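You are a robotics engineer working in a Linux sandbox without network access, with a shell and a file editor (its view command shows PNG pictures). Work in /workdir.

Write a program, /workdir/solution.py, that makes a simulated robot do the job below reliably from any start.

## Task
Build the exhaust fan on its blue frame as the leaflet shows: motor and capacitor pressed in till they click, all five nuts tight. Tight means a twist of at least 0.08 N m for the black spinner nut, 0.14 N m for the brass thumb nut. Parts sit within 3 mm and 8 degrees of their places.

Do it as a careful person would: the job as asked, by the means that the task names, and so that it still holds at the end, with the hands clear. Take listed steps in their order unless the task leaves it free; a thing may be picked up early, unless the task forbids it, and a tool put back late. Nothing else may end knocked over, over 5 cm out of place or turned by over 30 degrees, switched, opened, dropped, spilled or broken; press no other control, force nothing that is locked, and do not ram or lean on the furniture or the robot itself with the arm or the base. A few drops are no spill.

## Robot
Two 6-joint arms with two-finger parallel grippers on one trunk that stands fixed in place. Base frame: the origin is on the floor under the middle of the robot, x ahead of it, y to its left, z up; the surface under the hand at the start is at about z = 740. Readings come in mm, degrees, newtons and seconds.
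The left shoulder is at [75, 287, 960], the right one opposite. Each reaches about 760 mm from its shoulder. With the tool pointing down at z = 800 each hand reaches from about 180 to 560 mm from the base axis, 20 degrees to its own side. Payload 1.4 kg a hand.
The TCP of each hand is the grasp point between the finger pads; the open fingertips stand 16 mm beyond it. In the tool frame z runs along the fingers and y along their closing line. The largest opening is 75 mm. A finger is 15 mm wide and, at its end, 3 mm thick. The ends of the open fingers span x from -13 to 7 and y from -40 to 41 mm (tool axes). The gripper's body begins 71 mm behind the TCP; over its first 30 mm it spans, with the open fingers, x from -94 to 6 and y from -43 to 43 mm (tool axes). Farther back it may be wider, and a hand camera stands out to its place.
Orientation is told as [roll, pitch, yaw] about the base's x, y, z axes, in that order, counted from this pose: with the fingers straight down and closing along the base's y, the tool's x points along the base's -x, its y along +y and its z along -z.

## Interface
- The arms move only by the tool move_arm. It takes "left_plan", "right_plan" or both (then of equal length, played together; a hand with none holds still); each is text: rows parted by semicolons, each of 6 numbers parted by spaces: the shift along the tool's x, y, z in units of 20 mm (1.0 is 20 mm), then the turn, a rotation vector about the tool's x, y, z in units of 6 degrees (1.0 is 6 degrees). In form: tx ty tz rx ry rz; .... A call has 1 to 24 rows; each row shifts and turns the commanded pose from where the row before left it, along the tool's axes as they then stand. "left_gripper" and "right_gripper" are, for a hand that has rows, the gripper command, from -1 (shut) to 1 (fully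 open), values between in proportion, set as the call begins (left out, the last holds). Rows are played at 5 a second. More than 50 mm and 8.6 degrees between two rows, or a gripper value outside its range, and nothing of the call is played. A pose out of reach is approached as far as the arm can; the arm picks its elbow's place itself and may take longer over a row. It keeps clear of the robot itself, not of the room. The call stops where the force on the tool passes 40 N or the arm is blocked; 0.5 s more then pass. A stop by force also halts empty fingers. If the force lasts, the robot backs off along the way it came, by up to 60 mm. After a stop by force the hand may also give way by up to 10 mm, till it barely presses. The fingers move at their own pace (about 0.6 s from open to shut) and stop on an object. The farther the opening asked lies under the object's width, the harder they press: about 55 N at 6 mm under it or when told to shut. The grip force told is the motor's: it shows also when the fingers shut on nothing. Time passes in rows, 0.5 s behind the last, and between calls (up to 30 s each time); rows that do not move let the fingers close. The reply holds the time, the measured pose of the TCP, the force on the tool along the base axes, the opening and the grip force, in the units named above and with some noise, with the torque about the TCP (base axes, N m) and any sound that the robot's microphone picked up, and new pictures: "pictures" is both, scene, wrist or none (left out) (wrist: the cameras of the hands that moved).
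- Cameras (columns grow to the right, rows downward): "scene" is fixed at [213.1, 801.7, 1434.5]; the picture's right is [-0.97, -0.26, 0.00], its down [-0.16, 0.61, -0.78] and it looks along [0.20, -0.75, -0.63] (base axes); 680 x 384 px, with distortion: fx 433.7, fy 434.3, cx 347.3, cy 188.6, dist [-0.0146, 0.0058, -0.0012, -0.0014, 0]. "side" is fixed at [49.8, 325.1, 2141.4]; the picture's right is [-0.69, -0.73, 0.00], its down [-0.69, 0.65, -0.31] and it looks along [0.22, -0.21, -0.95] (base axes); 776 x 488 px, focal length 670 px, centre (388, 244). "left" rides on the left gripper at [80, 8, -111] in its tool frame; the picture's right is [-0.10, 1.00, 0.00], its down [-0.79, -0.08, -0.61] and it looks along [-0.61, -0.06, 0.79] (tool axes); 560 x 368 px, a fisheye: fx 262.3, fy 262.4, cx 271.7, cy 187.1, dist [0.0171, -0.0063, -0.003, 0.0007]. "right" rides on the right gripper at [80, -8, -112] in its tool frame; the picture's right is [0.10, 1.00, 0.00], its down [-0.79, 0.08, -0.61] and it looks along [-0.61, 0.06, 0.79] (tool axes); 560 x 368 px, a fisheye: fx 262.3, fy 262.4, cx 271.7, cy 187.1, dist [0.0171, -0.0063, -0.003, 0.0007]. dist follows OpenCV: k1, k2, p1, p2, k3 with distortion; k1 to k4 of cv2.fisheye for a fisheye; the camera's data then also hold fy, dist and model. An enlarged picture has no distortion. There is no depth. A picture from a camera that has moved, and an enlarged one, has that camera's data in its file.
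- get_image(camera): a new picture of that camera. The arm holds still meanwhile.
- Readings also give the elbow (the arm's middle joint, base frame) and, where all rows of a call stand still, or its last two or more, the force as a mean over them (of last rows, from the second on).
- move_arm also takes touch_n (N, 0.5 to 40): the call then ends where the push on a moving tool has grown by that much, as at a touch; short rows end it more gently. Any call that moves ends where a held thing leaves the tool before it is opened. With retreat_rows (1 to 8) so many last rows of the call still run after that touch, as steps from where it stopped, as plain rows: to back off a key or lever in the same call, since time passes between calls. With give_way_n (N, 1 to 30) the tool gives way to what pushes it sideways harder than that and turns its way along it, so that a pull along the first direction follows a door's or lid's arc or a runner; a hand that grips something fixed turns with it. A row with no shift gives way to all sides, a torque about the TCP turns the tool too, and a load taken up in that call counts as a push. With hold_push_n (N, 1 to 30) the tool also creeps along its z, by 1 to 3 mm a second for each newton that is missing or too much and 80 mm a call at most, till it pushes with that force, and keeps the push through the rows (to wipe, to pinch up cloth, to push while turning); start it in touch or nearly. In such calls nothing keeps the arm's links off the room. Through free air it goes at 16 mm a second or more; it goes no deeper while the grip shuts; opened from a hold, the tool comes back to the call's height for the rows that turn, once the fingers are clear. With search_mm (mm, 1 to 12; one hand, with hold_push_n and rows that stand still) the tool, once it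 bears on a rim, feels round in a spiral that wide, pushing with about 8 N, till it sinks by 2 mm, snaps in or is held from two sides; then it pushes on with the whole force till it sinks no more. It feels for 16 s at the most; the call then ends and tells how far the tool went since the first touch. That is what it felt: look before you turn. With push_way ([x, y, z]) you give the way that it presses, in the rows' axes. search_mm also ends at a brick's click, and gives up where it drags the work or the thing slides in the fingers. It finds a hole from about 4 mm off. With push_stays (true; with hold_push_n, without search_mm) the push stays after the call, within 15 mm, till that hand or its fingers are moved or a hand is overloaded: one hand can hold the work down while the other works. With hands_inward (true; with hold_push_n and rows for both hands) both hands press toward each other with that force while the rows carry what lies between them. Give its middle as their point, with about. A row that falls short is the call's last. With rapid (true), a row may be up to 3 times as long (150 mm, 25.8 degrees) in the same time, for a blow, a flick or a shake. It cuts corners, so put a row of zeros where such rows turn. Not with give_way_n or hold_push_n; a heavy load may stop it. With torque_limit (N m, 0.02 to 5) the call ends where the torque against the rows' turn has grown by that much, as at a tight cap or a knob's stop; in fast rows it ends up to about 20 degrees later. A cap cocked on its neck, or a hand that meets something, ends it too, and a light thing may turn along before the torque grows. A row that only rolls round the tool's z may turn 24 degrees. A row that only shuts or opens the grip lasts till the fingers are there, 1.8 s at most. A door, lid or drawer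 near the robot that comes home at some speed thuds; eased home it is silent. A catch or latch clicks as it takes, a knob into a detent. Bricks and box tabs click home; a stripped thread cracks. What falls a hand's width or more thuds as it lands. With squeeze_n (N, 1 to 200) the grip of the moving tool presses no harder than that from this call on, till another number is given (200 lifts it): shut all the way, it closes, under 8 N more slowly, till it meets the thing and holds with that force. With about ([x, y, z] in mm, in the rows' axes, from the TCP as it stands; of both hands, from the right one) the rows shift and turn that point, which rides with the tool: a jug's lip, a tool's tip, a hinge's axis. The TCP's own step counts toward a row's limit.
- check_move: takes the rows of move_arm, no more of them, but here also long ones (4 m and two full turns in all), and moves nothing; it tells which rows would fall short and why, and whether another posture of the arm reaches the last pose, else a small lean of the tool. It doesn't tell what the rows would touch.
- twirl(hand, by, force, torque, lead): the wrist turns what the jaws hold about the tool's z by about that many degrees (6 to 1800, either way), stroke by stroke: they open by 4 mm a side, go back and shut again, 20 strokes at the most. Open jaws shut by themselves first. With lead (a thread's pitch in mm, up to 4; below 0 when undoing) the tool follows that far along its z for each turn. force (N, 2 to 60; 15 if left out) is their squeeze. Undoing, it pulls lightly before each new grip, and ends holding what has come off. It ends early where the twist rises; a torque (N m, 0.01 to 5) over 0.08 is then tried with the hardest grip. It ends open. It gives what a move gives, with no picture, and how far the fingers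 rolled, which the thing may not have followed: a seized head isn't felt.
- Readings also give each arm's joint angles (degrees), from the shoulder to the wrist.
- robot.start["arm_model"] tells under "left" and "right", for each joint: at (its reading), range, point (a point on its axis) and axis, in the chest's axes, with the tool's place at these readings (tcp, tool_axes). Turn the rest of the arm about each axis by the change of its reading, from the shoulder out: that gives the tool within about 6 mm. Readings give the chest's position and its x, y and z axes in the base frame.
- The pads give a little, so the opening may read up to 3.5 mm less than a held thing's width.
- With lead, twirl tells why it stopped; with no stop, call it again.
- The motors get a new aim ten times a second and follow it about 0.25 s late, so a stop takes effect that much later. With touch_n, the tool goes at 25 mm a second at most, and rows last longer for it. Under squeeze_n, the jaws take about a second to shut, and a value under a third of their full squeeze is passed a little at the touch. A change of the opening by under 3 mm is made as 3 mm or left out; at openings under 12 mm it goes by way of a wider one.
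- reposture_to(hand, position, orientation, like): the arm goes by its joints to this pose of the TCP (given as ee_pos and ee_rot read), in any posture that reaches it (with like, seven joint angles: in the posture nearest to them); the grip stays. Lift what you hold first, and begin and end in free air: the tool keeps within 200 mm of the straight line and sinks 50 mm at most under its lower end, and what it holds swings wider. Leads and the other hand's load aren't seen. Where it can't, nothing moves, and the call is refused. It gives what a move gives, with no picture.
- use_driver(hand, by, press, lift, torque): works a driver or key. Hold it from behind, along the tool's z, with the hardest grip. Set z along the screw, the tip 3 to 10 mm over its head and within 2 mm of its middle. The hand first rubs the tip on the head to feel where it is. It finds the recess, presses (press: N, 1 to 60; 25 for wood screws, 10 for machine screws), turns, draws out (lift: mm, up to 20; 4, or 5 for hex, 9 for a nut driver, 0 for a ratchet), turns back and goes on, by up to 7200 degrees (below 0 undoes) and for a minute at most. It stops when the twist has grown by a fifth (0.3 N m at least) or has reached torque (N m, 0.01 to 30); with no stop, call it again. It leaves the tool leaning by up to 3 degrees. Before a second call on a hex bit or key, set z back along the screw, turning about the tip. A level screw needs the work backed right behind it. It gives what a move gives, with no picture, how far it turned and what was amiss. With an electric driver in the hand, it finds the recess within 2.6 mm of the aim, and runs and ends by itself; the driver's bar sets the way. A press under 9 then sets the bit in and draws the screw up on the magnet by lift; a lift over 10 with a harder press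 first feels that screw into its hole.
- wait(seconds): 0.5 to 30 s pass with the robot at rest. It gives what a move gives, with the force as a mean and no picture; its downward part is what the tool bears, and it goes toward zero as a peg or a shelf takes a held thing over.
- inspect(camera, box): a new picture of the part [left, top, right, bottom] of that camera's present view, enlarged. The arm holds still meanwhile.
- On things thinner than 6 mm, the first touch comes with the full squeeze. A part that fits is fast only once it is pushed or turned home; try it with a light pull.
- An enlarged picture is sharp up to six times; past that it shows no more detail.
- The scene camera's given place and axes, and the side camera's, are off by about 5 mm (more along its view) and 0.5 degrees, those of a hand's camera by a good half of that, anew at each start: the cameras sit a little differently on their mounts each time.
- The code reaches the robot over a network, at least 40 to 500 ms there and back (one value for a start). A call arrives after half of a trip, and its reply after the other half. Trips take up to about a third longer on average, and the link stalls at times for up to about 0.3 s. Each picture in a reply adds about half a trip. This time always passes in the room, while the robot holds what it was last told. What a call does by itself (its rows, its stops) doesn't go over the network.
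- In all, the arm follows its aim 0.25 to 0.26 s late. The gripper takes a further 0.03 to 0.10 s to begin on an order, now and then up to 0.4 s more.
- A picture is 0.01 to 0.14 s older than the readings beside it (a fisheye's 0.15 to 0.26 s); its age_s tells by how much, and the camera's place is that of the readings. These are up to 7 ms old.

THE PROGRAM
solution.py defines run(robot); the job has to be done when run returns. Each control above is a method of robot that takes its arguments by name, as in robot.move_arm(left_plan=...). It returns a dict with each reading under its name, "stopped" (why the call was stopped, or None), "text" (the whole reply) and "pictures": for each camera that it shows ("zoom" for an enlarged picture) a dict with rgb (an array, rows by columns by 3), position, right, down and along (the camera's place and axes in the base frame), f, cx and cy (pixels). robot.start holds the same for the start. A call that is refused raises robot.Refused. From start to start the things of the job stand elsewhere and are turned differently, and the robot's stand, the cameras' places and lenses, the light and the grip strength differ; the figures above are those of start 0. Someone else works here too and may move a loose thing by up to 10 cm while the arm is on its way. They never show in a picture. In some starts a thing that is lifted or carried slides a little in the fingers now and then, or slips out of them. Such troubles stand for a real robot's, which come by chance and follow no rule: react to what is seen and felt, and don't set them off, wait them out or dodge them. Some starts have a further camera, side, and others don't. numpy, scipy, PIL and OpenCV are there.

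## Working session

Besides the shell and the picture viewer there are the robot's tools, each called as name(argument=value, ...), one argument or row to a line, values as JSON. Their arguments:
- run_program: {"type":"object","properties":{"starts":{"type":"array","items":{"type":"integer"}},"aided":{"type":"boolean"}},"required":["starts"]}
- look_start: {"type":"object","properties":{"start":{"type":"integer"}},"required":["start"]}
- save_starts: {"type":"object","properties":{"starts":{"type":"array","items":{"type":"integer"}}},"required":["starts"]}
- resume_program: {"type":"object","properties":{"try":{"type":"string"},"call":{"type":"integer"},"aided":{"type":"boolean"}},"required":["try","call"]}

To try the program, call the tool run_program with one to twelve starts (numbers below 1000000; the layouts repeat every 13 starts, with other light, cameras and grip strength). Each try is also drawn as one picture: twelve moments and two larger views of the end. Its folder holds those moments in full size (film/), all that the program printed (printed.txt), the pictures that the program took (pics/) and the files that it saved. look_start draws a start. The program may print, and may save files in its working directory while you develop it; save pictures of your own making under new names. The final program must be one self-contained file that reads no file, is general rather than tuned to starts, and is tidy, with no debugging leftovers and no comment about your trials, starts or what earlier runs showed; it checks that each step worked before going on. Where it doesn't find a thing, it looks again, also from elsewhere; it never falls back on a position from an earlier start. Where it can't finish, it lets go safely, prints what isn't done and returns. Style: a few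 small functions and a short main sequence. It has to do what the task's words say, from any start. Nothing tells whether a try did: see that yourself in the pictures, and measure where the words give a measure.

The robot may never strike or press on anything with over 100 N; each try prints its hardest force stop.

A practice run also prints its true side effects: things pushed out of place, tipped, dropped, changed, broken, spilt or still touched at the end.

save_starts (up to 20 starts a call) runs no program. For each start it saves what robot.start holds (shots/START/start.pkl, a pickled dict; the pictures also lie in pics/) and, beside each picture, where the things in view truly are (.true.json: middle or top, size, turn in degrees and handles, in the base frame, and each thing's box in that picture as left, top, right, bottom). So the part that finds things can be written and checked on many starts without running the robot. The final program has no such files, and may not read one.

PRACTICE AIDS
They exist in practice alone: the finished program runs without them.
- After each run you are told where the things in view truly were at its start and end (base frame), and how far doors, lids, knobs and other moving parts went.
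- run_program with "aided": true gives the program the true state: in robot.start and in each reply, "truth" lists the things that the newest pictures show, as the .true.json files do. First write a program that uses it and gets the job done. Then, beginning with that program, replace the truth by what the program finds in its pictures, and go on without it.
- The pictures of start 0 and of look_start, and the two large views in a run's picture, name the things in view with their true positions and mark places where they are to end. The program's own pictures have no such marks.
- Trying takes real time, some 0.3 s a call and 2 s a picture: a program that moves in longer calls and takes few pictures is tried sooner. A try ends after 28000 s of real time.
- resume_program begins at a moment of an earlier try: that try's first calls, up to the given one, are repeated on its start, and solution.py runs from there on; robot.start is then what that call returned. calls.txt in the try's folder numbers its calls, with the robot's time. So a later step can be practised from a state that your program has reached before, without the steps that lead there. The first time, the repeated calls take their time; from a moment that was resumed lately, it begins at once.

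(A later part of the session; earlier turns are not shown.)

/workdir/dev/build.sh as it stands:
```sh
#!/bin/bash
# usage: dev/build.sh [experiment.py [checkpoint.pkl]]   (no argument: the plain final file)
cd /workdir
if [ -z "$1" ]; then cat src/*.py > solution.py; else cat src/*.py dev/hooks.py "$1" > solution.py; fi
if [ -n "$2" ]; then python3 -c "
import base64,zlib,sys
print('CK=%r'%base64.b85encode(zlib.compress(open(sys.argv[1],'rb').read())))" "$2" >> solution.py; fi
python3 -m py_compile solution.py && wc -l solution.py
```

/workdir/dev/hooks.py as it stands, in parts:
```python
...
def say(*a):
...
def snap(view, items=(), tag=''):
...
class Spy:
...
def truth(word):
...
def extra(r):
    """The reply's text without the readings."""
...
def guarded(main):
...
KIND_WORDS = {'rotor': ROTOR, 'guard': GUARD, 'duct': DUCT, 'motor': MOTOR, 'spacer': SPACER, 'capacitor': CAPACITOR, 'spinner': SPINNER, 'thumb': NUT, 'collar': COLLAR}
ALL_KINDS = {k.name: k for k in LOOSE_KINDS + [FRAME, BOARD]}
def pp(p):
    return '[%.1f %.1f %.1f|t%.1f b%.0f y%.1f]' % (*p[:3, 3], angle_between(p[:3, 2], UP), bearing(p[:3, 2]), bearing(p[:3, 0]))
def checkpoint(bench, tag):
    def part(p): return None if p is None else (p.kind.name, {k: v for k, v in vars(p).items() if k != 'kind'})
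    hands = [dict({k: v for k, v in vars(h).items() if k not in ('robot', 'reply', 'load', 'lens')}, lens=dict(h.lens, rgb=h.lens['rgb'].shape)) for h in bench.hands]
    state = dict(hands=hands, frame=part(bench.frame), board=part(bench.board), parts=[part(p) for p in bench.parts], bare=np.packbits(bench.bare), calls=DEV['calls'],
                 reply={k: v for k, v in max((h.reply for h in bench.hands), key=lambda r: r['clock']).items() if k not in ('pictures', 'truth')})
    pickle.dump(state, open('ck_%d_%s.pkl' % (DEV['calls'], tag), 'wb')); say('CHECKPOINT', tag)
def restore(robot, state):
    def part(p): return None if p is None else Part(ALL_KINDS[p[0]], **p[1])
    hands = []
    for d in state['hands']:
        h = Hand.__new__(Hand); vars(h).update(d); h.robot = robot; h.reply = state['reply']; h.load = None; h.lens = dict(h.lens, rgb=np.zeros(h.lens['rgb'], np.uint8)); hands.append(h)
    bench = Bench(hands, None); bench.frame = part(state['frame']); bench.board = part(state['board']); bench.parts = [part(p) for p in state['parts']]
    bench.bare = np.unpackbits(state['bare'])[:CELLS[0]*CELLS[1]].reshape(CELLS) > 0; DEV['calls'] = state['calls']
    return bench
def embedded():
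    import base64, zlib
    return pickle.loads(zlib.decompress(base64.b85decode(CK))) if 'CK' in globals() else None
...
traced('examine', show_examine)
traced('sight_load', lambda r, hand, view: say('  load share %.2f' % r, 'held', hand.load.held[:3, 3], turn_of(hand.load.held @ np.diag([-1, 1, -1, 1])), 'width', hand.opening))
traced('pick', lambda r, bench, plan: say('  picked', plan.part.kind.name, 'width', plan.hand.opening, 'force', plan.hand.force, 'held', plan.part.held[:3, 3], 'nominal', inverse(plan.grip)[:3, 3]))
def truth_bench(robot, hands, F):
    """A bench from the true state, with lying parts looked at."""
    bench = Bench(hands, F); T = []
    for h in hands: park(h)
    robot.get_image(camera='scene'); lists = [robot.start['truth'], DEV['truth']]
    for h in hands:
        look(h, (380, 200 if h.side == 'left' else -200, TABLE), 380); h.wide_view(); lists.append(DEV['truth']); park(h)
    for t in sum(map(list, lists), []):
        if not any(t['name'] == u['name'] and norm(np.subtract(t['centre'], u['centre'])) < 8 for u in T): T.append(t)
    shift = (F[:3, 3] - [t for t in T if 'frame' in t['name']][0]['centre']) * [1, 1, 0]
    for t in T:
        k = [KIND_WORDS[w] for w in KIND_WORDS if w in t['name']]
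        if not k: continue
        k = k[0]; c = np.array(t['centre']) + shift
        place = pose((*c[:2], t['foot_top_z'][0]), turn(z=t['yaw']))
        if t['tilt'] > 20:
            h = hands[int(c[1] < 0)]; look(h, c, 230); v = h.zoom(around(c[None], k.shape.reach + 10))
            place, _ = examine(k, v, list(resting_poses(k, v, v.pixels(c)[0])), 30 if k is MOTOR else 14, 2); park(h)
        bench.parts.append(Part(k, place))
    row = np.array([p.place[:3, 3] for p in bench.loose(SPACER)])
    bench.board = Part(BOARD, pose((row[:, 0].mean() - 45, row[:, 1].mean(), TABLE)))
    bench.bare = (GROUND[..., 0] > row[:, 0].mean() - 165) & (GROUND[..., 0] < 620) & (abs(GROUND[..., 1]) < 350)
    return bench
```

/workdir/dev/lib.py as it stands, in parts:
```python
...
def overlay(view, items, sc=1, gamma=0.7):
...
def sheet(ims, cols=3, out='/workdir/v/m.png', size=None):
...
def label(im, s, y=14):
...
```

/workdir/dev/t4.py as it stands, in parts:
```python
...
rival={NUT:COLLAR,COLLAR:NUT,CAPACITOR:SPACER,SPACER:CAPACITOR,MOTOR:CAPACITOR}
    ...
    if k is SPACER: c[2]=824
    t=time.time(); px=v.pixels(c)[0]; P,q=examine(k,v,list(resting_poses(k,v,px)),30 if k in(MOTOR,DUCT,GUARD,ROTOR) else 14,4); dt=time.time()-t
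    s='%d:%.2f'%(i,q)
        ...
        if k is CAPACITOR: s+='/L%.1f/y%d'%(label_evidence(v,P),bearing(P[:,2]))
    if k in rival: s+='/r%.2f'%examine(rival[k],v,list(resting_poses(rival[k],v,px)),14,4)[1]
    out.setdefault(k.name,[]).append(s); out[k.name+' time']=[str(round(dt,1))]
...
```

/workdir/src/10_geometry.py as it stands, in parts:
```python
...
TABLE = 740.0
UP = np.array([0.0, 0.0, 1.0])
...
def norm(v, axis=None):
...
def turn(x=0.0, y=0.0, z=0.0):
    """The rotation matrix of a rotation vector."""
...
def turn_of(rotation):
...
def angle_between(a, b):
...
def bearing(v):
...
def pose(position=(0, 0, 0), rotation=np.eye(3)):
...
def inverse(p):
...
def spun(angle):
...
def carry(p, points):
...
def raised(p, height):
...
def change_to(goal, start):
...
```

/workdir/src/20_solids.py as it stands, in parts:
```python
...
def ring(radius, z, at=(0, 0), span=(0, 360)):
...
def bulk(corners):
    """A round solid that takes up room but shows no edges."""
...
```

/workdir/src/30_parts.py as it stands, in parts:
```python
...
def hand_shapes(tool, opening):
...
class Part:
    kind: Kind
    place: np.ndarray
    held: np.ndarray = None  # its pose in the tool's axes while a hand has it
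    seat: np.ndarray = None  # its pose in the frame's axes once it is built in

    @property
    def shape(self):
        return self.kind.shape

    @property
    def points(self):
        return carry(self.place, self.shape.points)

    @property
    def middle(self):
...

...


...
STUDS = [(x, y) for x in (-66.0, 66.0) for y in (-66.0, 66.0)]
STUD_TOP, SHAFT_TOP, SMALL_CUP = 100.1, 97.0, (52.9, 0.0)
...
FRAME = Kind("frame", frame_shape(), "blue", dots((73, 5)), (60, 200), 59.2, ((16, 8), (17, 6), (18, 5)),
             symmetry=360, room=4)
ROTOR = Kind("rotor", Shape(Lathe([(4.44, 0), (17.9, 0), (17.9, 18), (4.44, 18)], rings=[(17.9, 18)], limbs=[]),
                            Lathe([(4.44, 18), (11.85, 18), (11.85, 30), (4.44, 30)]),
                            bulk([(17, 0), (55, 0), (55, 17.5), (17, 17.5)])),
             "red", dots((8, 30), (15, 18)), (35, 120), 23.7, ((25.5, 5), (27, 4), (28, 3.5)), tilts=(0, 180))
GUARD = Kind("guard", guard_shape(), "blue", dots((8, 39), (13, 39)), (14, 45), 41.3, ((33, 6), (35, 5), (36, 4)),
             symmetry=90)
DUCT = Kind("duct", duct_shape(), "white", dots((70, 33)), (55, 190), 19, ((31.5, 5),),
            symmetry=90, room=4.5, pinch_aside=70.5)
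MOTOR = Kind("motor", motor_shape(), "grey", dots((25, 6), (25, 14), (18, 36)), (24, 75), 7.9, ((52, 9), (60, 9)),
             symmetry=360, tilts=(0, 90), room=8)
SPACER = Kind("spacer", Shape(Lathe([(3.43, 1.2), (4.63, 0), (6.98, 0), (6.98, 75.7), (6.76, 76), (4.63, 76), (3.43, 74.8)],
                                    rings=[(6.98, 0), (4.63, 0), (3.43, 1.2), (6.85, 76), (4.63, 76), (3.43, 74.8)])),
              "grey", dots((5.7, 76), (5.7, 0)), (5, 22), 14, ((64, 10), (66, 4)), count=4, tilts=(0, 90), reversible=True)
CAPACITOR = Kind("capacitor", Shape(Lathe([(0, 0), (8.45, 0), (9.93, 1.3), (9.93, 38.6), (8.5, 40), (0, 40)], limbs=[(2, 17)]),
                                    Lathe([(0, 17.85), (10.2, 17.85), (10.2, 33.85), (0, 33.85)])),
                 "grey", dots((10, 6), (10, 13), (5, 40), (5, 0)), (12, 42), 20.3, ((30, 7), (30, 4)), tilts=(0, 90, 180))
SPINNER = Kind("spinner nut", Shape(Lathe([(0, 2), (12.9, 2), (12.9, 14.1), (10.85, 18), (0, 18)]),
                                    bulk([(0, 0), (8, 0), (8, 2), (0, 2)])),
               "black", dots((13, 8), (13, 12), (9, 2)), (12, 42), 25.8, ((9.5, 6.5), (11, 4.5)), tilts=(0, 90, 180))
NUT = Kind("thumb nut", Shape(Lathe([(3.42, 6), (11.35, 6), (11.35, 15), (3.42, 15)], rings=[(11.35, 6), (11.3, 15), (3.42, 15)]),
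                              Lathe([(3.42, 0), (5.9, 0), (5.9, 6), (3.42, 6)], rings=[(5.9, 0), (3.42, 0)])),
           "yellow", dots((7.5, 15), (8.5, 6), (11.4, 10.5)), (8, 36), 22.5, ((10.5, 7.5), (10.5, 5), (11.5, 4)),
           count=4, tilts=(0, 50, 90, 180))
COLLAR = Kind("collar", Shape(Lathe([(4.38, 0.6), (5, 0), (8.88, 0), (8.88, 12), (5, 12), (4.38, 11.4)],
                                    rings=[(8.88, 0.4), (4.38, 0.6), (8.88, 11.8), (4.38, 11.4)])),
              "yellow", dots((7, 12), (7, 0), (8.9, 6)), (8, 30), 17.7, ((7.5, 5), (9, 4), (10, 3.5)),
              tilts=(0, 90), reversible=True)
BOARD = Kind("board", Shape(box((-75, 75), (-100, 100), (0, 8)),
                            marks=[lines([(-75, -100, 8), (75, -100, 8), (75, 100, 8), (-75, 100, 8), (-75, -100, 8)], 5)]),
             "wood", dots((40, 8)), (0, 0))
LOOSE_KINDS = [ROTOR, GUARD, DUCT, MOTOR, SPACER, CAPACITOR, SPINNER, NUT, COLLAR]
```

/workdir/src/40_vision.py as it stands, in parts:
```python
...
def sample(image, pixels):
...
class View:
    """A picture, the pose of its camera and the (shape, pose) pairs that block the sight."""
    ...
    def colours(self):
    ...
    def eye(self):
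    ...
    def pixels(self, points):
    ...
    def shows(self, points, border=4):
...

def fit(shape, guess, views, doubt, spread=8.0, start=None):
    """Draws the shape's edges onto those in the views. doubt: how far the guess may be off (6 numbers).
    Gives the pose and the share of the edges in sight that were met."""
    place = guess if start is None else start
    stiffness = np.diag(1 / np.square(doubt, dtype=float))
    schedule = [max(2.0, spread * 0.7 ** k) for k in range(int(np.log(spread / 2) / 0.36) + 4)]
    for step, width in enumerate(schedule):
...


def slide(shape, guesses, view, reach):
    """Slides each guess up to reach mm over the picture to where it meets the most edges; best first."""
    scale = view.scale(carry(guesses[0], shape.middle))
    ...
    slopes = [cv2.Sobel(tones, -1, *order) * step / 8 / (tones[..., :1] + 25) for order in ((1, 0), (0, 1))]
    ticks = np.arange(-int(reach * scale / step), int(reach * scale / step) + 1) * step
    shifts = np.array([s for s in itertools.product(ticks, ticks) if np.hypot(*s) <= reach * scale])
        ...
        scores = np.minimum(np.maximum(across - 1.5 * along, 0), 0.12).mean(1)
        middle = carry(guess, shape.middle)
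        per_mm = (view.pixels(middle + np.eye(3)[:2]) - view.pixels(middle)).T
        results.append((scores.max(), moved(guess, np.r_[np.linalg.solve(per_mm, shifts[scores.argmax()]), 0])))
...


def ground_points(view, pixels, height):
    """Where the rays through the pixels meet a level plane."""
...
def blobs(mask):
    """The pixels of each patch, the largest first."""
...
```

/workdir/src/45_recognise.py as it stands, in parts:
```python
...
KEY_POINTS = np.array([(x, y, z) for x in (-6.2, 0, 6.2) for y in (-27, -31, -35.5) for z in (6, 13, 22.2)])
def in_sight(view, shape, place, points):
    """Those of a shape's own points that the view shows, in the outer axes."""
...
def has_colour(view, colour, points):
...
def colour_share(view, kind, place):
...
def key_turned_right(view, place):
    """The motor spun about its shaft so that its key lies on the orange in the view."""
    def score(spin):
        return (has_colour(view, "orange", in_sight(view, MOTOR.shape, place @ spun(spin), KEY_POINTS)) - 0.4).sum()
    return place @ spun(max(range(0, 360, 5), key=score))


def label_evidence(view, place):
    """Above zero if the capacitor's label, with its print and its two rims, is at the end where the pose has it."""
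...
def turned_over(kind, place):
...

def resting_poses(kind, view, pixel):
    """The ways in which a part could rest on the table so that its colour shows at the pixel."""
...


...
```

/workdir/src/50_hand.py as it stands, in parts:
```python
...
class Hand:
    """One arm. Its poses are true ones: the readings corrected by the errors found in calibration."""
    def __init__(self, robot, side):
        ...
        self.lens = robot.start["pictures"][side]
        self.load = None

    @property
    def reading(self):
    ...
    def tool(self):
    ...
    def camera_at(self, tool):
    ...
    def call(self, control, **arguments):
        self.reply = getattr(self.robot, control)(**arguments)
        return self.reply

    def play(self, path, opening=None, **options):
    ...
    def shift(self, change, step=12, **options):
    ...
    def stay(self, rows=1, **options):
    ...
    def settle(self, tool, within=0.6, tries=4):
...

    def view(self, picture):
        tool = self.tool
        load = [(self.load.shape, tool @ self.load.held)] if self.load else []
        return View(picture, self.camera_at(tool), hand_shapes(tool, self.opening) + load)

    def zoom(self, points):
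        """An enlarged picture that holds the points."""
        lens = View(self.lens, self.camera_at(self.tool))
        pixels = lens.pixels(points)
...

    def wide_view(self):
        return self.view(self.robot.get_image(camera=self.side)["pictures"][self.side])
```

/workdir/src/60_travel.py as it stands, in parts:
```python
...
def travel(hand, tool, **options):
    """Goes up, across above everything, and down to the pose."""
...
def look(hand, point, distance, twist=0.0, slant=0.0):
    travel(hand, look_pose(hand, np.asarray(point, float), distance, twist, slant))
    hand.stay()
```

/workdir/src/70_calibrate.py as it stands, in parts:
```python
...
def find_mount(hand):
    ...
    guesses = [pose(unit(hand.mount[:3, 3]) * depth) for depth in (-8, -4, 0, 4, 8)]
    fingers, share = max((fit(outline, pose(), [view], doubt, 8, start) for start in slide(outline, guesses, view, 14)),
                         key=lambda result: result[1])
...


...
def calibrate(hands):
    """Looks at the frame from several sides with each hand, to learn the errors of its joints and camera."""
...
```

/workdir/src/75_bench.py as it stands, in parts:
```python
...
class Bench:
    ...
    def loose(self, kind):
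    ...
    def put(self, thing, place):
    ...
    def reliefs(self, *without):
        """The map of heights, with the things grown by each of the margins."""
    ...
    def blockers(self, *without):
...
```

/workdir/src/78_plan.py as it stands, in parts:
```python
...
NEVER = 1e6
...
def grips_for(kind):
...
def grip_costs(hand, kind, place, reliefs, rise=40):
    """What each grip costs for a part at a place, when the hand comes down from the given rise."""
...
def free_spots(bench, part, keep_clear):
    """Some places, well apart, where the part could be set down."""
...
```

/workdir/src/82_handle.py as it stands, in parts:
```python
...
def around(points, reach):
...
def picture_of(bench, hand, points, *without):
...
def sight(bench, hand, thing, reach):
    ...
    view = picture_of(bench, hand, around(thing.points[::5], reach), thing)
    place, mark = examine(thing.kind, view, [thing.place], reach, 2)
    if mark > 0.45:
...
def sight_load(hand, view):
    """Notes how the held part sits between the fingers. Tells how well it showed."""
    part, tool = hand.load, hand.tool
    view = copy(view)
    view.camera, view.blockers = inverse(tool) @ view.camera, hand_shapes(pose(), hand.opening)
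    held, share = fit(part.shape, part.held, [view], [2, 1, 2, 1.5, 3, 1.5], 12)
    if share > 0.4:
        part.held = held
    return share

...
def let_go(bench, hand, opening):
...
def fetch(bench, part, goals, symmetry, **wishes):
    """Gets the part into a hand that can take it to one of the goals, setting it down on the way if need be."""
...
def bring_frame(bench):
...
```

```bash
cd /workdir && python3 - <<'E'
p='src/40_vision.py'; s=open(p).read()
s=s.replace('''def fit(shape, guess, views, doubt, spread=8.0, start=None):
    """Draws the shape's edges onto those in the views. doubt: how far the guess may be off (6 numbers).
    Gives the pose and the share of the edges in sight that were met."""
    place = guess if start is None else start
    stiffness = np.diag(1 / np.square(doubt, dtype=float))
''','''def fit(shape, guess, views, doubt, spread=8.0, start=None, axes=np.eye(3)):
    """Draws the shape's edges onto those in the views. doubt: how far the guess may be off along and about the axes.
    Gives the pose and the share of the edges in sight that were met."""
    place = guess if start is None else start
    ways = np.kron(np.eye(2), axes) / doubt
    stiffness = ways @ ways.T
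''')
s=s.replace('''def slide(shape, guesses, view, reach):
    """Slides each guess up to reach mm over the picture to where it meets the most edges; best first."""''','''def slide(shape, guesses, view, reach, cover=0.08):
    """Slides each guess up to reach mm over the picture to where it meets the most edges and, with the weight
    cover, the least wood; best first."""''')
s=s.replace('''    ticks = np.arange(-int(reach''','''    covered = cv2.GaussianBlur(np.float32(~view.colours["wood"]), (0, 0), step * 0.6)
    ticks = np.arange(-int(reach''')
s=s.replace('''        middle = carry(guess, shape.middle)
        per_mm''','''        body = view.pixels(carry(guess, shape.points[::1 + len(shape.points) // 120]))
        scores += cover * sample(covered, body + shifts[:, None]).mean(1)
        middle = carry(guess, shape.middle)
        per_mm''')
open(p,'w').write(s)
p='src/70_calibrate.py'; s=open(p).read()
s=s.replace("slide(outline, guesses, view, 14)","slide(outline, guesses, view, 14, 0)")
open(p,'w').write(s)
p='src/45_recognise.py'; s=open(p).read()
a=s.index('def resting_poses'); s=s[:a]+'''def resting_poses(kind, view, pixel, floor):
    """The ways in which a part could rest on a floor so that its colour shows at the pixel."""
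    for tilt in kind.tilts:
        level = tilt in (0, 180)
        step = 12 if kind.shape.reach < 30 else 6
        for yaw in range(0, 360, step) if not level else range(0, 90, step) if kind.symmetry == 90 else [0]:
            place = pose(rotation=turn(z=yaw) @ turn(y=tilt))
            heights = carry(place, kind.shape.points)[:, 2]
            anchor = carry(place, 76 * UP if kind is SPACER and level else kind.paint.mean(0))
            place[:3, 3] = ground_points(view, pixel, floor + anchor[2] - heights.min())[0] - anchor
            yield place


def fit_resting(kind, guess, view, spread):
    tilt = angle_between(guess[:3, 2], UP)
    rolling, tipping = (0.7, 0.7) if tilt < 3 or tilt > 177 else (8, 1.5) if abs(tilt - 90) < 5 else (8, 8)
    return fit(kind.shape, guess, [view], [10, 10, 2, rolling, tipping, 8], spread, axes=turn(z=bearing(guess[:3, 2])))


def examine(kind, view, guesses, reach):
    """The pose near one of the guesses that fits the view best, and a mark from 0 to 1."""
    best = None, 0.0
    for tilt in {round(angle_between(guess[:3, 2], UP)) for guess in guesses}:
        alike = [guess for guess in guesses if round(angle_between(guess[:3, 2], UP)) == tilt]
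        for start in slide(kind.shape, alike, view, reach)[:4]:
            place, share = fit_resting(kind, key_turned_right(view, start) if kind is MOTOR else start, view, 12)
            if kind is MOTOR:
                place, share = fit_resting(kind, key_turned_right(view, place), view, 6)
            if kind is CAPACITOR and share > 0.3 and label_evidence(view, place) < 0:
                place, share = fit_resting(kind, turned_over(kind, place), view, 4)
            mark = share * min(1, colour_share(view, kind, place) / 0.7)
            if mark > best[1]:
                best = place, mark
    return best
'''
open(p,'w').write(s)
p='src/82_handle.py'; s=open(p).read()
s=s.replace("[thing.place], reach, 2)","[thing.place], reach)")
s=s.replace('''    view = copy(view)
    view.camera, view.blockers = inverse(tool) @ view.camera, hand_shapes(pose(), hand.opening)
    held, share = fit(part.shape, part.held, [view], [2, 1, 2, 1.5, 3, 1.5], 12)
    if share > 0.4:
        part.held = held
''','''    view = copy(view)
    view.blockers = hand_shapes(tool, hand.opening)
    place, share = fit(part.shape, tool @ part.held, [view], [2, 1, 2, 1.5, 3, 1.5], 12, axes=tool[:3, :3])
    if share > 0.4:
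        part.held = inverse(tool) @ place
''')
s=s.replace('''    hand.stay()
    sight_load''','''    sight_load''')
open(p,'w').write(s)
p='src/50_hand.py'; s=open(p).read()
s=s.replace('''        self.load = None

''','''        self.load, self.at_rest = None, True

''')
s=s.replace('''        self.reply = getattr(self.robot, control)(**arguments)
        return self.reply
''','''        self.reply, self.at_rest = getattr(self.robot, control)(**arguments), control == "wait"
        return self.reply

    def rest(self):
        if not self.at_rest:
            self.call("wait", seconds=0.5)
''')
s=s.replace('''        lens = View(self.lens''','''        self.rest()
        lens = View(self.lens''')
s=s.replace('''    def wide_view(self):
''','''    def wide_view(self):
        self.rest()
''')
open(p,'w').write(s)
p='src/60_travel.py'; s=open(p).read()
s=s.replace('''twist, slant))
    hand.stay()
''','''twist, slant))
''')
open(p,'w').write(s)
p='dev/t4.py'; s=open(p).read()
s=s.replace("resting_poses(k,v,px))","resting_poses(k,v,px,fl))").replace("else 14,4)","else 14)").replace("resting_poses(rival[k],v,px)),14,4)","resting_poses(rival[k],v,px,fl)),14)").replace("    t=time.time();","    fl=748 if d['t']['foot_top_z'][0]>=746 else 740; t=time.time();")
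open(p,'w').write(s)
p='dev/hooks.py'; s=open(p).read()
s=s.replace("v.pixels(c)[0])), 30 if k is MOTOR else 14, 2)","v.pixels(c)[0], TABLE)), 30 if k is MOTOR else 14)").replace("h.load = None;","h.load = None; h.at_rest = False;")
open(p,'w').write(s)
E
python3 dev/t4.py
```

```text
collar 3:0.93/t0(0)/z2/r0.22 4:0.91/t0(0)/z-0/r0.42 37:0.95/t0(0)/z-0/r0.29 38:0.95/t0(0)/z-1/r0.39 39:0.99/t0(0)/z-1/r0.44
collar time 0.3
rotor 5:0.92/t0(0)/z0 6:0.84/t0(0)/z0 7:0.79/t0(0)/z-1 64:0.93/t0(0)/z-0 65:0.89/t0(0)/z-0 66:0.74/t0(0)/z-1
rotor time 0.1
spacer 8:0.54/t0(0)/z8/r0.08 9:0.69/t0(0)/z8/r0.12 10:0.77/t0(0)/z7/r0.28 40:0.55/t0(0)/z8/r0.12 41:0.63/t0(0)/z8/r0.06 42:0.74/t0(0)/z6/r0.09 72:0.63/t0(0)/z9/r0.08 73:0.64/t0(0)/z9/r0.17 74:0.49/t0(0)/z9/r0.15
spacer time 0.8
motor 11:0.65/t90(90)/z-9/r0.16 12:0.67/t89(90)/z-12/r0.19 13:0.17/t90(90)/z-1/r0.20 43:0.23/t90(90)/z-10/r0.26 44:0.19/t90(90)/z-11/r0.14 45:0.57/t90(90)/z-2/r0.20
motor time 2.9
capacitor 14:0.74/t90(90)/z-1/L9.1/y123/r0.10 15:0.76/t90(90)/z1/L9.9/y123/r0.08 16:0.76/t90(90)/z-0/L2.2/y123/r0.17 46:0.70/t89(90)/z2/L6.9/y172/r0.07 47:0.68/t89(90)/z-1/L8.5/y172/r0.06 48:0.45/t89(90)/z-1/L0.3/y172/r0.25
capacitor time 0.7
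spinner nut 17:0.80/t0(0)/z-0 18:0.88/t0(0)/z1 19:0.77/t0(0)/z-0 49:0.78/t179(0)/z-2 50:0.90/t179(0)/z-1 51:0.18/t89(0)/z-0
spinner nut time 0.4
thumb nut 20:0.72/t0(0)/z-0/r0.23 21:0.83/t0(0)/z-0/r0.19 22:0.54/t0(0)/z-0/r0.37 23:0.84/t0(0)/z-0/r0.25 24:0.86/t0(0)/z0/r0.24 25:0.87/t0(0)/z-1/r0.28 26:0.44/t89(90)/z-0/r0.39 27:0.87/t89(90)/z1/r0.41 28:0.62/t51(52)/z-0/r0.51 29:0.24/t89(52)/z0/r0.03 30:0.11/t90(52)/z-0/r0.10 52:0.82/t0(0)/z-0/r0.29 53:0.98/t0(0)/z-1/r0.32 54:0.94/t0(0)/z-1/r0.30 55:0.75/t0(0)/z-0/r0.30 56:0.99/t0(0)/z-0/r0.23 57:0.99/t0(0)/z-1/r0.28 58:0.63/t0(0)/z8/r0.32 59:0.94/t0(0)/z9/r0.31 60:0.93/t0(0)/z8/r0.26 75:0.74/t0(0)/z9/r0.27 76:0.67/t0(0)/z9/r0.32 77:0.81/t0(0)/z9/r0.31
thumb nut time 1.0
duct 31:0.98/t0(0)/z-2 32:0.98/t0(0)/z2 33:0.69/t0(0)/z2 67:0.99/t0(0)/z-1 68:1.00/t0(0)/z-1
duct time 0.3
guard 34:0.88/t0(0)/z-1 35:0.83/t0(0)/z-0 36:0.45/t0(0)/z1 69:0.87/t0(0)/z-1 70:0.68/t0(0)/z0 71:0.40/t0(0)/z0
guard time 0.4
```

```bash
cd /workdir && cat > dev/t6.py <<'E'
import sys; sys.path.insert(0,'/workdir/dev')
from lib import *
V=pickle.load(open('runs/010_start4/views.pkl','rb'))+pickle.load(open('runs/010_start5/views.pkl','rb'))
K={'rotor':ROTOR,'guard':GUARD,'duct':DUCT,'motor':MOTOR,'spacer':SPACER,'capacitor':CAPACITOR,'spinner':SPINNER,'thumb':NUT,'collar':COLLAR}
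ims=[]
for i in map(int,sys.argv[1:]):
    d=V[i]; k=[K[w] for w in K if w in d['t']['name']][0]; v=View(d['pic'],d['camera'],hand_shapes(d['tool'],d['opening'])); c=np.array(d['t']['centre'])-[5.4,0,0]+([0,-0,0] if i>36 else [0,7,0])
    fl=748 if d['t']['foot_top_z'][0]>=746 else 740; px=v.pixels(c)[0]; P,q=examine(k,v,list(resting_poses(k,v,px,fl)),30 if k in(MOTOR,DUCT,GUARD,ROTOR) else 14)
    ims.append(label(overlay(v,[(k.shape,P)]),'%d %.2f'%(i,q))); print(i,P[:3,3],P[:3,2],P[:3,1],d['t'])
sheet(ims,3,size=460)
E
python3 dev/t6.py 11 12 13 43 44 45 49 50 51 | cut -c1-240
```

```text
11 [ 520.33 -183.9   763.19] [ 0.66  0.75 -0.  ] [-0.42  0.38  0.82] {'name': 'small grey motor', 'centre': [520.0, -200.0, 762.0], 'size': [50.0, 60.0, 92.0], 'yaw': -42.0, 'tilt': 90, 'foot_top_z': [724.0, 799.0]}
12 [ 544.55 -156.46  763.41] [-0.66 -0.75  0.  ] [ 0.13 -0.11  0.98] {'name': 'small grey motor', 'centre': [520.0, -200.0, 762.0], 'size': [50.0, 60.0, 92.0], 'yaw': -42.0, 'tilt': 90, 'foot_top_z': [724.0, 799.0]}
13 [ 532.42 -185.56  763.96] [-0.59  0.81 -0.01] [-0.81 -0.59 -0.  ] {'name': 'small grey motor', 'centre': [520.0, -200.0, 762.0], 'size': [50.0, 60.0, 92.0], 'yaw': -42.0, 'tilt': 90, 'foot_top_z': [724.0, 799.0]}
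43 [ 628.75 -134.07  765.4 ] [-0.55  0.83 -0.  ] [0.12 0.08 0.99] {'name': 'small grey motor', 'centre': [606.0, -101.0, 762.0], 'size': [50.0, 60.0, 92.0], 'yaw': -137.0, 'tilt': 90, 'foot_top_z': [724.0, 799.0]}
44 [ 609.43 -109.69  765.08] [ 0.97 -0.24 -0.  ] [0.02 0.09 1.  ] {'name': 'small grey motor', 'centre': [606.0, -101.0, 762.0], 'size': [50.0, 60.0, 92.0], 'yaw': -137.0, 'tilt': 90, 'foot_top_z': [724.0, 799.0]}
45 [ 628.36 -137.91  763.07] [-0.67  0.74 -0.01] [0.66 0.6  0.46] {'name': 'small grey motor', 'centre': [606.0, -101.0, 762.0], 'size': [50.0, 60.0, 92.0], 'yaw': -137.0, 'tilt': 90, 'foot_top_z': [724.0, 799.0]}
49 [493.86 -78.72 756.16] [ 0.  0. -1.] [0. 1. 0.] {'name': 'black spinner nut', 'centre': [503.0, -74.0, 749.0], 'size': [26.0, 26.0, 18.0], 'yaw': -29.0, 'tilt': 0, 'foot_top_z': [740.0, 758.0]}
50 [492.63 -78.77 756.93] [ 0.  0. -1.] [0. 1. 0.] {'name': 'black spinner nut', 'centre': [503.0, -74.0, 749.0], 'size': [26.0, 26.0, 18.0], 'yaw': -29.0, 'tilt': 0, 'foot_top_z': [740.0, 758.0]}
51 [482.99 -77.02 752.83] [ 0.49 -0.87  0.  ] [ 0.87  0.49 -0.  ] {'name': 'black spinner nut', 'centre': [503.0, -74.0, 749.0], 'size': [26.0, 26.0, 18.0], 'yaw': -29.0, 'tilt': 0, 'foot_top_z': [740.0, 758.0]}
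```

View /workdir/v/m.png

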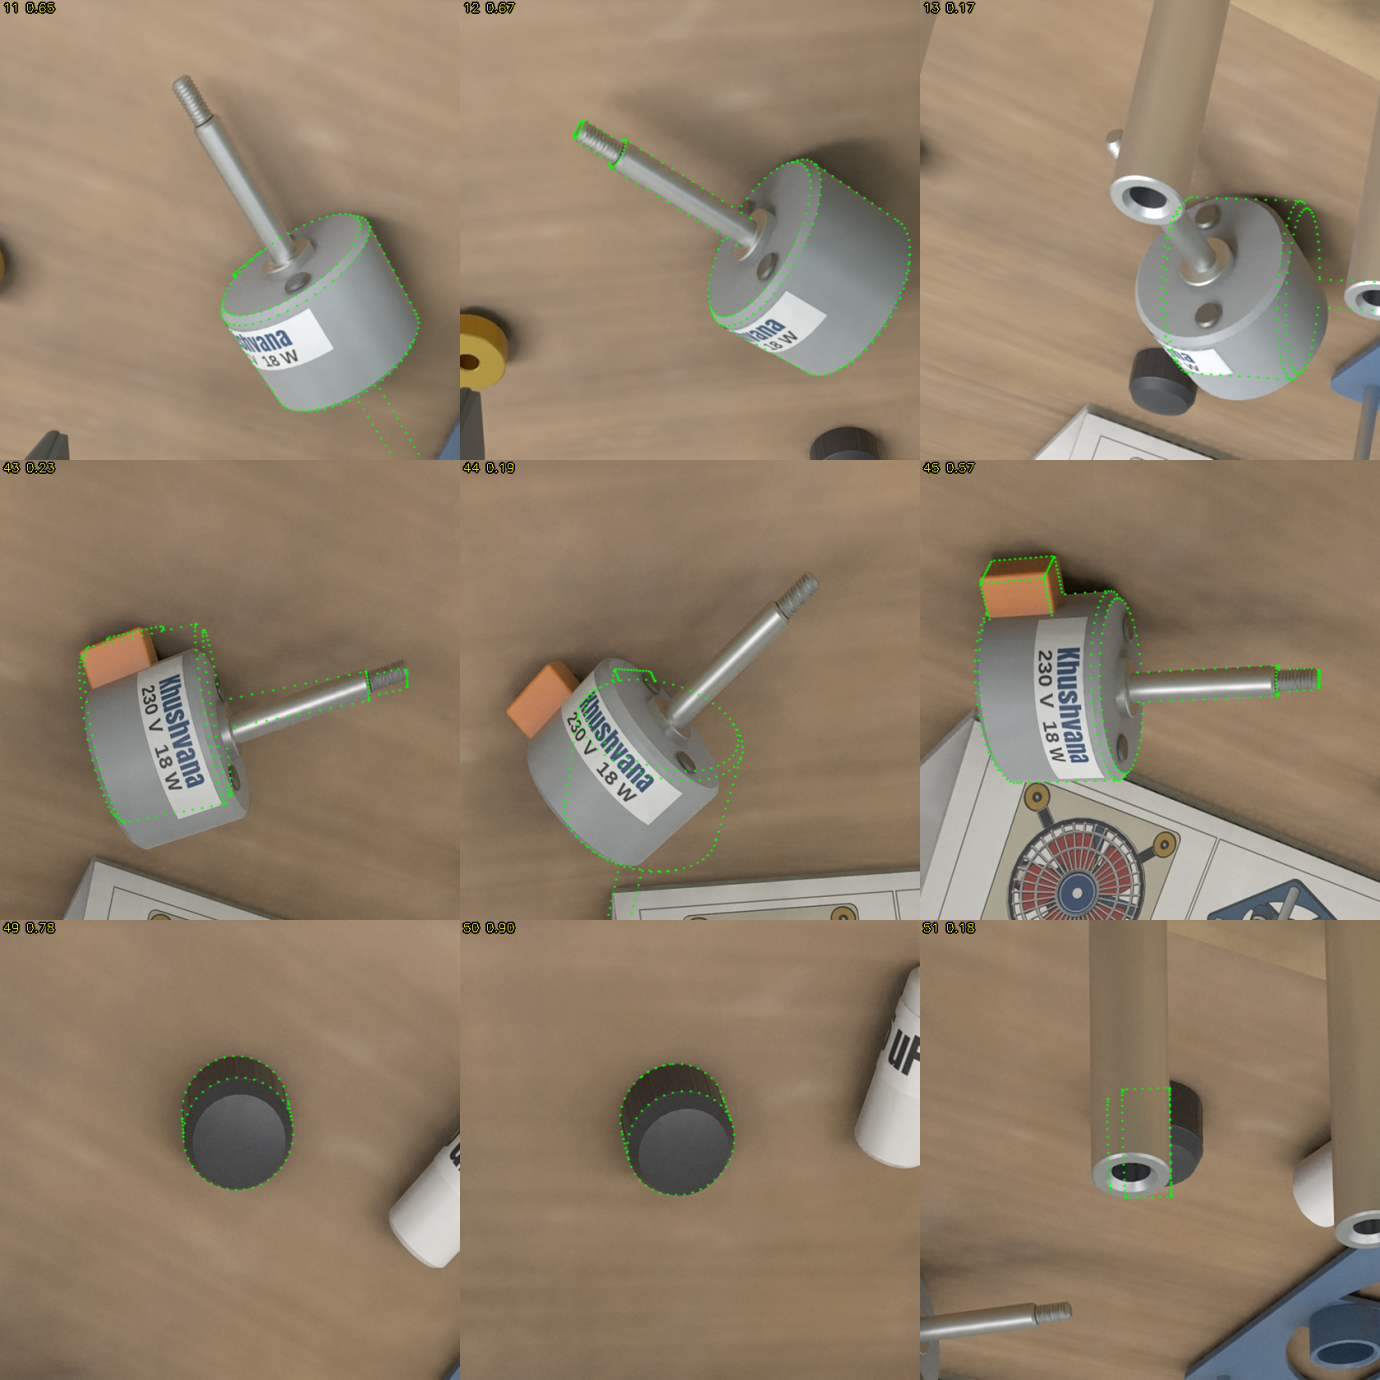

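```bash
cd /workdir && python3 - <<'E'
p='src/30_parts.py'; s=open(p).read()
s=s.replace('''bulk([(0, 0), (8, 0), (8, 2), (0, 2)])),''','''bulk([(0, 0), (8, 0), (8, 2), (0, 2)]), marks=[ring(3, 0), ring(3.4, 0)]),''')
open(p,'w').write(s)
p='src/45_recognise.py'; s=open(p).read()
s=s.replace('''    def score(spin):
        return (has_colour(view, "orange", in_sight(view, MOTOR.shape, place @ spun(spin), KEY_POINTS)) - 0.4).sum()
''','''    def score(spin):
        sunk = max(0, place[2, 3] - 26 - carry(place @ spun(spin), KEY_POINTS)[:, 2].min())
        return (has_colour(view, "orange", in_sight(view, MOTOR.shape, place @ spun(spin), KEY_POINTS)) - 0.4).sum() - sunk
''')
s=s.replace('''            mark = share * min(1, colour_share(view, kind, place) / 0.7)
''','''            mark = share * min(1, colour_share(view, kind, place) / 0.7) * (0.9 if tilt > 170 else 1)
            if kind is MOTOR and not view.shows(carry(place, [90 * UP]))[0]:
                mark *= 0.7
''')
open(p,'w').write(s)
for p in('dev/t4.py','dev/t6.py'):
    s=open(p).read()
    s=s.replace("px=v.pixels(c)[0];","px=v.pixels(c)[0] if k is not MOTOR else min((b.mean(0) for b in blobs(v.colours['grey'])[:3]),key=lambda m:norm(m-v.pixels(c)[0]));").replace("30 if k in(MOTOR,DUCT","20 if k in(MOTOR,DUCT")
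    open(p,'w').write(s)
p='dev/hooks.py'; s=open(p).read()
s=s.replace("v.pixels(c)[0], TABLE)), 30 if k is MOTOR else 14)","min((b.mean(0) for b in blobs(v.colours[k.colour])[:3]), key=lambda m: norm(m - v.pixels(c)[0])), TABLE)), 20 if k is MOTOR else 14)").replace("k.shape.reach + 10))","k.shape.reach + 20))")
open(p,'w').write(s)
E
python3 dev/t4.py | grep -E "motor|spinner"
cat > src/86_install.py <<'E'


# ---------------------------------------------------------------- building parts in

@dataclass
class Step:
    kind: Kind
    seat: np.ndarray  # the part's pose in the frame's axes
    entry: float  # how far above its seat the part meets the rim or the tip that guides it
    guides: list  # where that happens, in the frame's axes
    press: float = 0  # N, to make it click
    twist: float = 0  # N m, to make it tight


def on_shaft(kind, z, **rest):
    return Step(kind, pose(z * UP), SHAFT_TOP - z, [(0, 0, SHAFT_TOP)], **rest)


def on_studs(kind, z, studs, face=0.0, **rest):
    return Step(kind, pose((*np.mean(studs, 0), z)), STUD_TOP - z - face, [(*stud, STUD_TOP) for stud in studs], **rest)


STEPS = [Step(MOTOR, pose(5 * UP), 15.5, [(0, 0, 20)], press=30),
         Step(CAPACITOR, pose((*SMALL_CUP, 5)), 13.5, [(*SMALL_CUP, 18)], press=30),
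         on_shaft(COLLAR, 44), on_shaft(ROTOR, 56), on_shaft(SPINNER, 86, twist=0.08),
         *(on_studs(SPACER, 5, [stud]) for stud in STUDS),
         on_studs(DUCT, 51, STUDS, face=30), on_studs(GUARD, 84, STUDS),
         *(on_studs(NUT, 87, [stud], twist=0.14) for stud in STUDS)]


def sight_work(bench, hand, step):
    """Looks at the held part and its place together, and notes the poses of both."""
    frame, part = bench.frame, hand.load
    whole = picture_of(bench, hand, frame.points[::5], frame)
    close = picture_of(bench, hand, around(np.vstack([carry(hand.tool @ part.held, part.shape.points[::5]),
                                                      carry(frame.place, step.guides)]), 6), frame)
    share = sight_load(hand, close)
    for view in (whole, close):
        view.blockers = hand.view_blockers() + bench.blockers(frame)
    place, frame_share = fit(FRAME.shape, frame.place, [whole, close], [3, 3, 2, 0.5, 0.5, 2], 12)
    bench.put(frame, place)
    return share, frame_share, whole, close
E
python3 - <<'E'
p='/workdir/src/50_hand.py'; s=open(p).read()
s=s.replace('''    def view(self, picture):
        tool = self.tool
        load = [(self.load.shape, tool @ self.load.held)] if self.load else []
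        return View(picture, self.camera_at(tool), hand_shapes(tool, self.opening) + load)
''','''    def view_blockers(self):
        return hand_shapes(self.tool, self.opening) + ([(self.load.shape, self.tool @ self.load.held)] if self.load else [])

    def view(self, picture):
        return View(picture, self.camera_at(self.tool), self.view_blockers())
''')
open(p,'w').write(s)
E
cat > exp/e4.py <<'E'
def state(hand,bench,step,seat,tag=''):
    p=inverse(bench.frame.place@seat)@hand.tool@hand.load.held
    say(tag,'part rel seat',p[:3,3],turn_of(p),'F',hand.force,'aim-read',change_to(hand.aim,hand.reading)[:3],'w',hand.opening,extra(hand.reply)[60:400])
def approach(bench,step):
    part=bench.loose(step.kind)[0]
    plan=fetch(bench,part,[bench.frame.place@step.seat],step.kind.symmetry,rise=step.entry+12,straight=step.twist>0)
    hand=plan.hand; seat=step.seat@inverse(bench.frame.place@step.seat)@plan.goal
    at=lambda h: raised(bench.frame.place@seat,h)@inverse(part.held)
    travel(hand,at(step.entry+14))
    for gap,within in((12,2),(4,.6),(3,.5)):
        hand.settle(at(step.entry+gap),within); old=bench.frame.place
        a,b,whole,close=sight_work(bench,hand,step); say('  shares',a,b,'frame moved',change_to(bench.frame.place,old)); state(hand,bench,step,seat,'looked')
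        snap(close,[(FRAME.shape,bench.frame.place)],'close'); close.blockers=hand_shapes(hand.tool,hand.opening); snap(close,[(part.shape,hand.tool@part.held)],'held')
    hand.settle(at(step.entry+2),.5); state(hand,bench,step,seat,'ready')
    return plan,seat
def lower(bench,step,plan,seat):
    hand=plan.hand
    r=hand.shift([0,0,-(step.entry+2+5),0,0,0],3,touch_n=8); state(hand,bench,step,seat,'lowered %s'%r)
def finish(bench,plan,seat):
    hand=plan.hand; part=plan.part
    let_go(bench,hand,plan.opening); part.seat=seat; hand.shift([0,0,35,0,0,0],10)
    v=picture_of(bench,hand,around(carry(bench.frame.place@seat,part.shape.points[::5]),25),part,bench.frame); P,q=fit(part.shape,bench.frame.place@seat,[v],[3,3,4,2,2,5],12)
    v.blockers=hand.view_blockers()+[(part.shape,P)]+bench.blockers(part,bench.frame); F,q2=fit(FRAME.shape,bench.frame.place,[v],[3,3,2,.5,.5,2],12); bench.put(bench.frame,F)
    say('AFTER',part.kind.name,q,q2,change_to(P,F@seat),truth(part.kind.name.split()[0]),truth('frame')); snap(v,[(FRAME.shape,F)],'after')
def main(robot):
    if embedded(): bench=restore(robot,embedded())
    else:
        hands=[Hand(robot,s) for s in('left','right')]
        F=calibrate(hands); bench=truth_bench(robot,hands,F); checkpoint(bench,'found')
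        bring_frame(bench); checkpoint(bench,'frame')
    for step in STEPS[:2]:
        plan,seat=approach(bench,step); hand=plan.hand; lower(bench,step,plan,seat)
        for k in range(5):
            r=hand.shift([0,0,-3,0,0,0],3); state(hand,bench,step,seat,'push %s'%r)
            if 'click' in hand.reply['text'] or r: break
        hand.shift([0,0,3*k+2,0,0,0],6); state(hand,bench,step,seat,'eased')
        finish(bench,plan,seat); checkpoint(bench,step.kind.name)
run=guarded(main)
E
dev/build.sh exp/e4.py
```

```text
motor 11:0.67/t89(90)/z-2/r0.26 12:0.07/t89(90)/z0/r0.19 13:0.64/t90(90)/z-3/r0.20 43:0.61/t90(90)/z2/r0.36 44:0.13/t89(90)/z-0/r0.28 45:0.27/t89(90)/z-0/r0.41
motor time 2.9
spinner nut 17:0.80/t0(0)/z-0 18:0.88/t0(0)/z1 19:0.77/t0(0)/z-0 49:0.75/t0(0)/z-0 50:0.83/t0(0)/z-0 51:0.15/t0(0)/z-1
spinner nut time 0.5
1508 solution.py
```

run_program(
  starts=[0],
  aided=true,
)

```text
start 0: the program ran to its end; ended at 169 s after 107 calls; force stops 0; side effects: none; picture: runs/012_start0/film.png
truly, at the start (base frame, mm): blue exhaust fan frame middle [466.0, 63.0, 791.0], turned -93.0 degrees; yellow shaft collar middle [451.0, -110.0, 746.0], turned -125.0 degrees; small red rotor middle [282.0, 52.0, 755.0], turned -121.0 degrees; cream duct ring middle [375.0, 307.0, 756.0], turned -96.0 degrees; small black guard middle [557.0, 255.0, 759.0], turned 178.0 degrees; long spacer middle [368.0, -85.0, 786.0], turned 90.0 degrees; long spacer middle [368.0, -135.0, 786.0], turned 90.0 degrees; long spacer middle [368.0, -185.0, 786.0], turned 90.0 degrees; long spacer middle [368.0, -235.0, 786.0], turned 90.0 degrees; small grey motor middle [569.0, -94.0, 762.0], turned -175.0 degrees; small round capacitor middle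 [447.0, -293.0, 750.0], turned -71.0 degrees; black spinner nut middle [346.0, -288.0, 749.0], turned -7.0 degrees; brass thumb nut middle [238.0, -323.0, 747.0], turned 77.0 degrees; brass thumb nut middle [490.0, -210.0, 747.0], turned 107.0 degrees; brass thumb nut middle [286.0, -319.0, 747.0], turned -39.0 degrees; brass thumb nut middle [213.0, -138.0, 747.0], turned -171.0 degrees
truly, at the end (base frame, mm): blue exhaust fan frame middle [308.0, 51.0, 791.0], turned 0.0 degrees; yellow shaft collar middle [451.0, -110.0, 746.0], turned -125.0 degrees; small red rotor middle [552.0, -273.0, 755.0], turned 10.0 degrees; cream duct ring middle [375.0, 307.0, 756.0], turned -96.0 degrees; small black guard middle [557.0, 255.0, 759.0], turned 178.0 degrees; long spacer middle [368.0, -85.0, 786.0], turned 90.0 degrees; long spacer middle [368.0, -135.0, 786.0], turned 90.0 degrees; long spacer middle [368.0, -185.0, 786.0], turned 90.0 degrees; long spacer middle [368.0, -235.0, 786.0], turned 90.0 degrees; small grey motor middle [569.0, -94.0, 762.0], turned -175.0 degrees; small round capacitor middle [447.0, -293.0, 750.0], turned -71.0 degrees; black spinner nut middle [346.0, -288.0, 749.0], turned -7.0 degrees; brass thumb nut middle [238.0, -323.0, 747.0], turned 77.0 degrees; brass thumb nut middle [490.0, -210.0, 747.0], turned 107.0 degrees; brass thumb nut middle [286.0, -319.0, 747.0], turned -39.0 degrees; brass thumb nut middle [213.0, -138.0, 747.0], turned -171.0 degrees
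d=plan.hand; lower(bench,step,plan,seat)
              ~~~~~~~~^^^^^^^^^^^^
  File "solution.py", line 1476, in approach
    plan=fetch(bench,part,[bench.frame.place@step.seat],step.kind.symmetry,rise=step.entry+12,straight=step.twist>0)
  File "solution.py", line 1270, in fetch
    plan = plan_move(bench, part, goals, symmetry, **wishes)
  File "solution.py", line 1436, in f
    r = inner(*a, **k); show(r, *a, **k); return r
  File "solution.py", line 1191, in plan_move
    raise Trouble("no grip takes the %s to its place" % kind.name)
<run_path>.Trouble: no grip takes the motor to its place
```

```bash
cd /workdir && cut -c1-220 runs/012_start0/dev.txt | head -20; cat >> dev/lib.py <<'E'
def load_ck(path):
    src=open('/workdir/dev/hooks.py').read(); g=globals()
    a=src.index('def restore'); b=src.index('def embedded')
    g['ALL_KINDS']={k.name:k for k in LOOSE_KINDS+[FRAME,BOARD]}; g['DEV']={}
    exec(src[a:b],g); a=src.index('def pp'); exec(src[a:src.index('def checkpoint')],g)
    return g['restore'](None,pickle.load(open(path,'rb')))
E
python3 - <<'E'
import sys,glob; sys.path.insert(0,'/workdir/dev')
import lib
from lib import *
b=load_ck(glob.glob('runs/012_start0/ck_*frame.pkl')[0]); pp=lib.pp
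m=b.loose(MOTOR)[0]; print(pp(m.place),m.place[:3,1]); rel=b.reliefs(m); g=grips_for(MOTOR)
for h in b.hands:
    for name,P in(('here',m.place),('seat',b.frame.place@STEPS[0].seat)):
        c=grip_costs(h,MOTOR,P,rel); print(h.side,name,[(int(g.leans[r]),round(c[r].min(),1)) for r in range(len(c)) if c[r].min()<NEVER])
print(free_spots(b,m,lambda p:p[...,0]<0))
E
```

```text
  81.0 #55   examine motor mark 0.55 [571.8 -138.5 763.5|t89.7 b95 y-174.4] 
  92.5 #59   examine capacitor mark 0.53 [418.4 -299.1 749.3|t90.8 b19 y137.1] 
  96.3 #60 CHECKPOINT found
  96.3 #60 PLAN rotor right final [276.7 54.2 740.0|t0.0 b-0 y-121.0] -> [544.0 -274.0 740.0|t0.0 b0 y10.0] w 23.7 lean 0 -> 0 j [52. 44. 91. 43.  0. 82.] [  8.  58.  65.  56.   0. -93.]
 106.8 #65   examine rotor mark 0.88 [274.2 55.5 739.8|t0.1 b101 y-121.0] moved [-2.5  1.3 -0.2 -0.1 -0.  -0. ]
 110.7 #70   examine rotor mark 0.88 [272.1 56.5 740.1|t0.2 b153 y-121.0] moved [-2.   1.   0.3 -0.  -0.2  0. ]
 115.5 #74   picked rotor width 21.4 force [ 0.3  0.5 -3.8] held [-0.03  0.   37.34] nominal [ 0.   0.  36.8]
 124.7 #78   load share 0.79 held [-0.07 -0.02 36.7 ] [-0.18 -0.48 89.62] width 21.4
 131.3 #84   examine rotor mark 0.86 [545.3 -273.3 739.4|t0.2 b24 y10.0] moved [ 1.3  0.7 -0.6 -0.1  0.2 -0. ]
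 131.3 #84 PLAN frame left final [460.7 65.2 740.0|t0.0 b-0 y-92.7] -> [300.0 50.0 740.0|t0.0 b0 y0.0] w 59.2 lean 5 -> 5 j [-33.  57.  68.  51.  -6.  60.] [-43.  36. 109.  30.   2. -42.]
 145.4 #89   examine frame mark 0.85 [460.0 64.5 740.6|t0.1 b-68 y-92.9] moved [-0.6 -0.7  0.6  0.1  0.  -0.2]
 148.5 #93   examine frame mark 0.89 [459.0 62.9 740.5|t0.1 b-96 y-92.9] moved [-1.  -1.7 -0.2  0.  -0.1 -0.1]
 154.0 #97   picked frame width 56.6 force [ 1.2 -1.  -8. ] held [ 1.26  0.   24.2 ] nominal [ 1.39  0.   24.24]
 160.5 #100   load share 0.82 held [ 1.76 -0.19 22.85] [-0.08  4.99  0.  ] width 56.6
 168.5 #107   examine frame mark 0.88 [299.9 50.1 741.6|t0.3 b82 y-0.1] moved [-0.1  0.1  1.6 -0.3  0.  -0.1]
 168.5 #107 CHECKPOINT frame
 168.5 #107 Traceback (most recent call last):
  File "solution.py", line 1407, in run
    try: main(Spy(robot))
         ~~~~^^^^^^^^^^^^
[571.8 -138.5 763.5|t89.7 b95 y-174.4] [0.78 0.07 0.62]
left here []
left seat [(-30, np.float64(10.1)), (-25, np.float64(7.5)), (-20, np.float64(5.3)), (-15, np.float64(1.2)), (-10, np.float64(0.4)), (-5, np.float64(0.2)), (0, np.float64(0.0)), (5, np.float64(0.2)), (10, np.float64(0.4)), (15, np.float64(0.6)), (20, np.float64(0.8)), (25, np.float64(1.0)), (30, np.float64(1.2)), (35, np.float64(1.4)), (40, np.float64(1.6)), (45, np.float64(1.8)), (50, np.float64(5.0)), (55, np.float64(5.2)), (-30, np.float64(11.8)), (-25, np.float64(6.0)), (-20, np.float64(3.9)), (-15, np.float64(2.0)), (-10, np.float64(1.4)), (-5, np.float64(1.2)), (0, np.float64(1.0)), (5, np.float64(1.2)), (10, np.float64(1.4)), (15, np.float64(1.6)), (20, np.float64(1.8)), (25, np.float64(2.0)), (30, np.float64(2.2)), (35, np.float64(2.4)), (40, np.float64(2.6)), (45, np.float64(2.8)), (50, np.float64(3.3)), (55, np.float64(6.2))]
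right here []
right seat [(-20, np.float64(6.6)), (-15, np.float64(4.7)), (-10, np.float64(0.4)), (-5, np.float64(0.2)), (0, np.float64(0.0)), (5, np.float64(0.2)), (10, np.float64(0.4)), (15, np.float64(0.6)), (20, np.float64(0.8)), (25, np.float64(1.0)), (30, np.float64(1.2)), (35, np.float64(1.4)), (40, np.float64(1.6)), (45, np.float64(1.8)), (50, np.float64(5.0)), (55, np.float64(5.2)), (-25, np.float64(16.7)), (-20, np.float64(7.6)), (-15, np.float64(2.6)), (-10, np.float64(1.4)), (-5, np.float64(1.2)), (0, np.float64(1.0)), (5, np.float64(1.2)), (10, np.float64(1.4)), (15, np.float64(1.6)), (20, np.float64(1.8)), (25, np.float64(2.0)), (30, np.float64(2.2)), (35, np.float64(2.4)), (40, np.float64(2.6)), (45, np.float64(2.8)), (50, np.float64(3.0)), (55, np.float64(6.2))]
[array([472., -14., 740.]), array([470.,  96., 740.]), array([ 536., -126.,  740.])]
```

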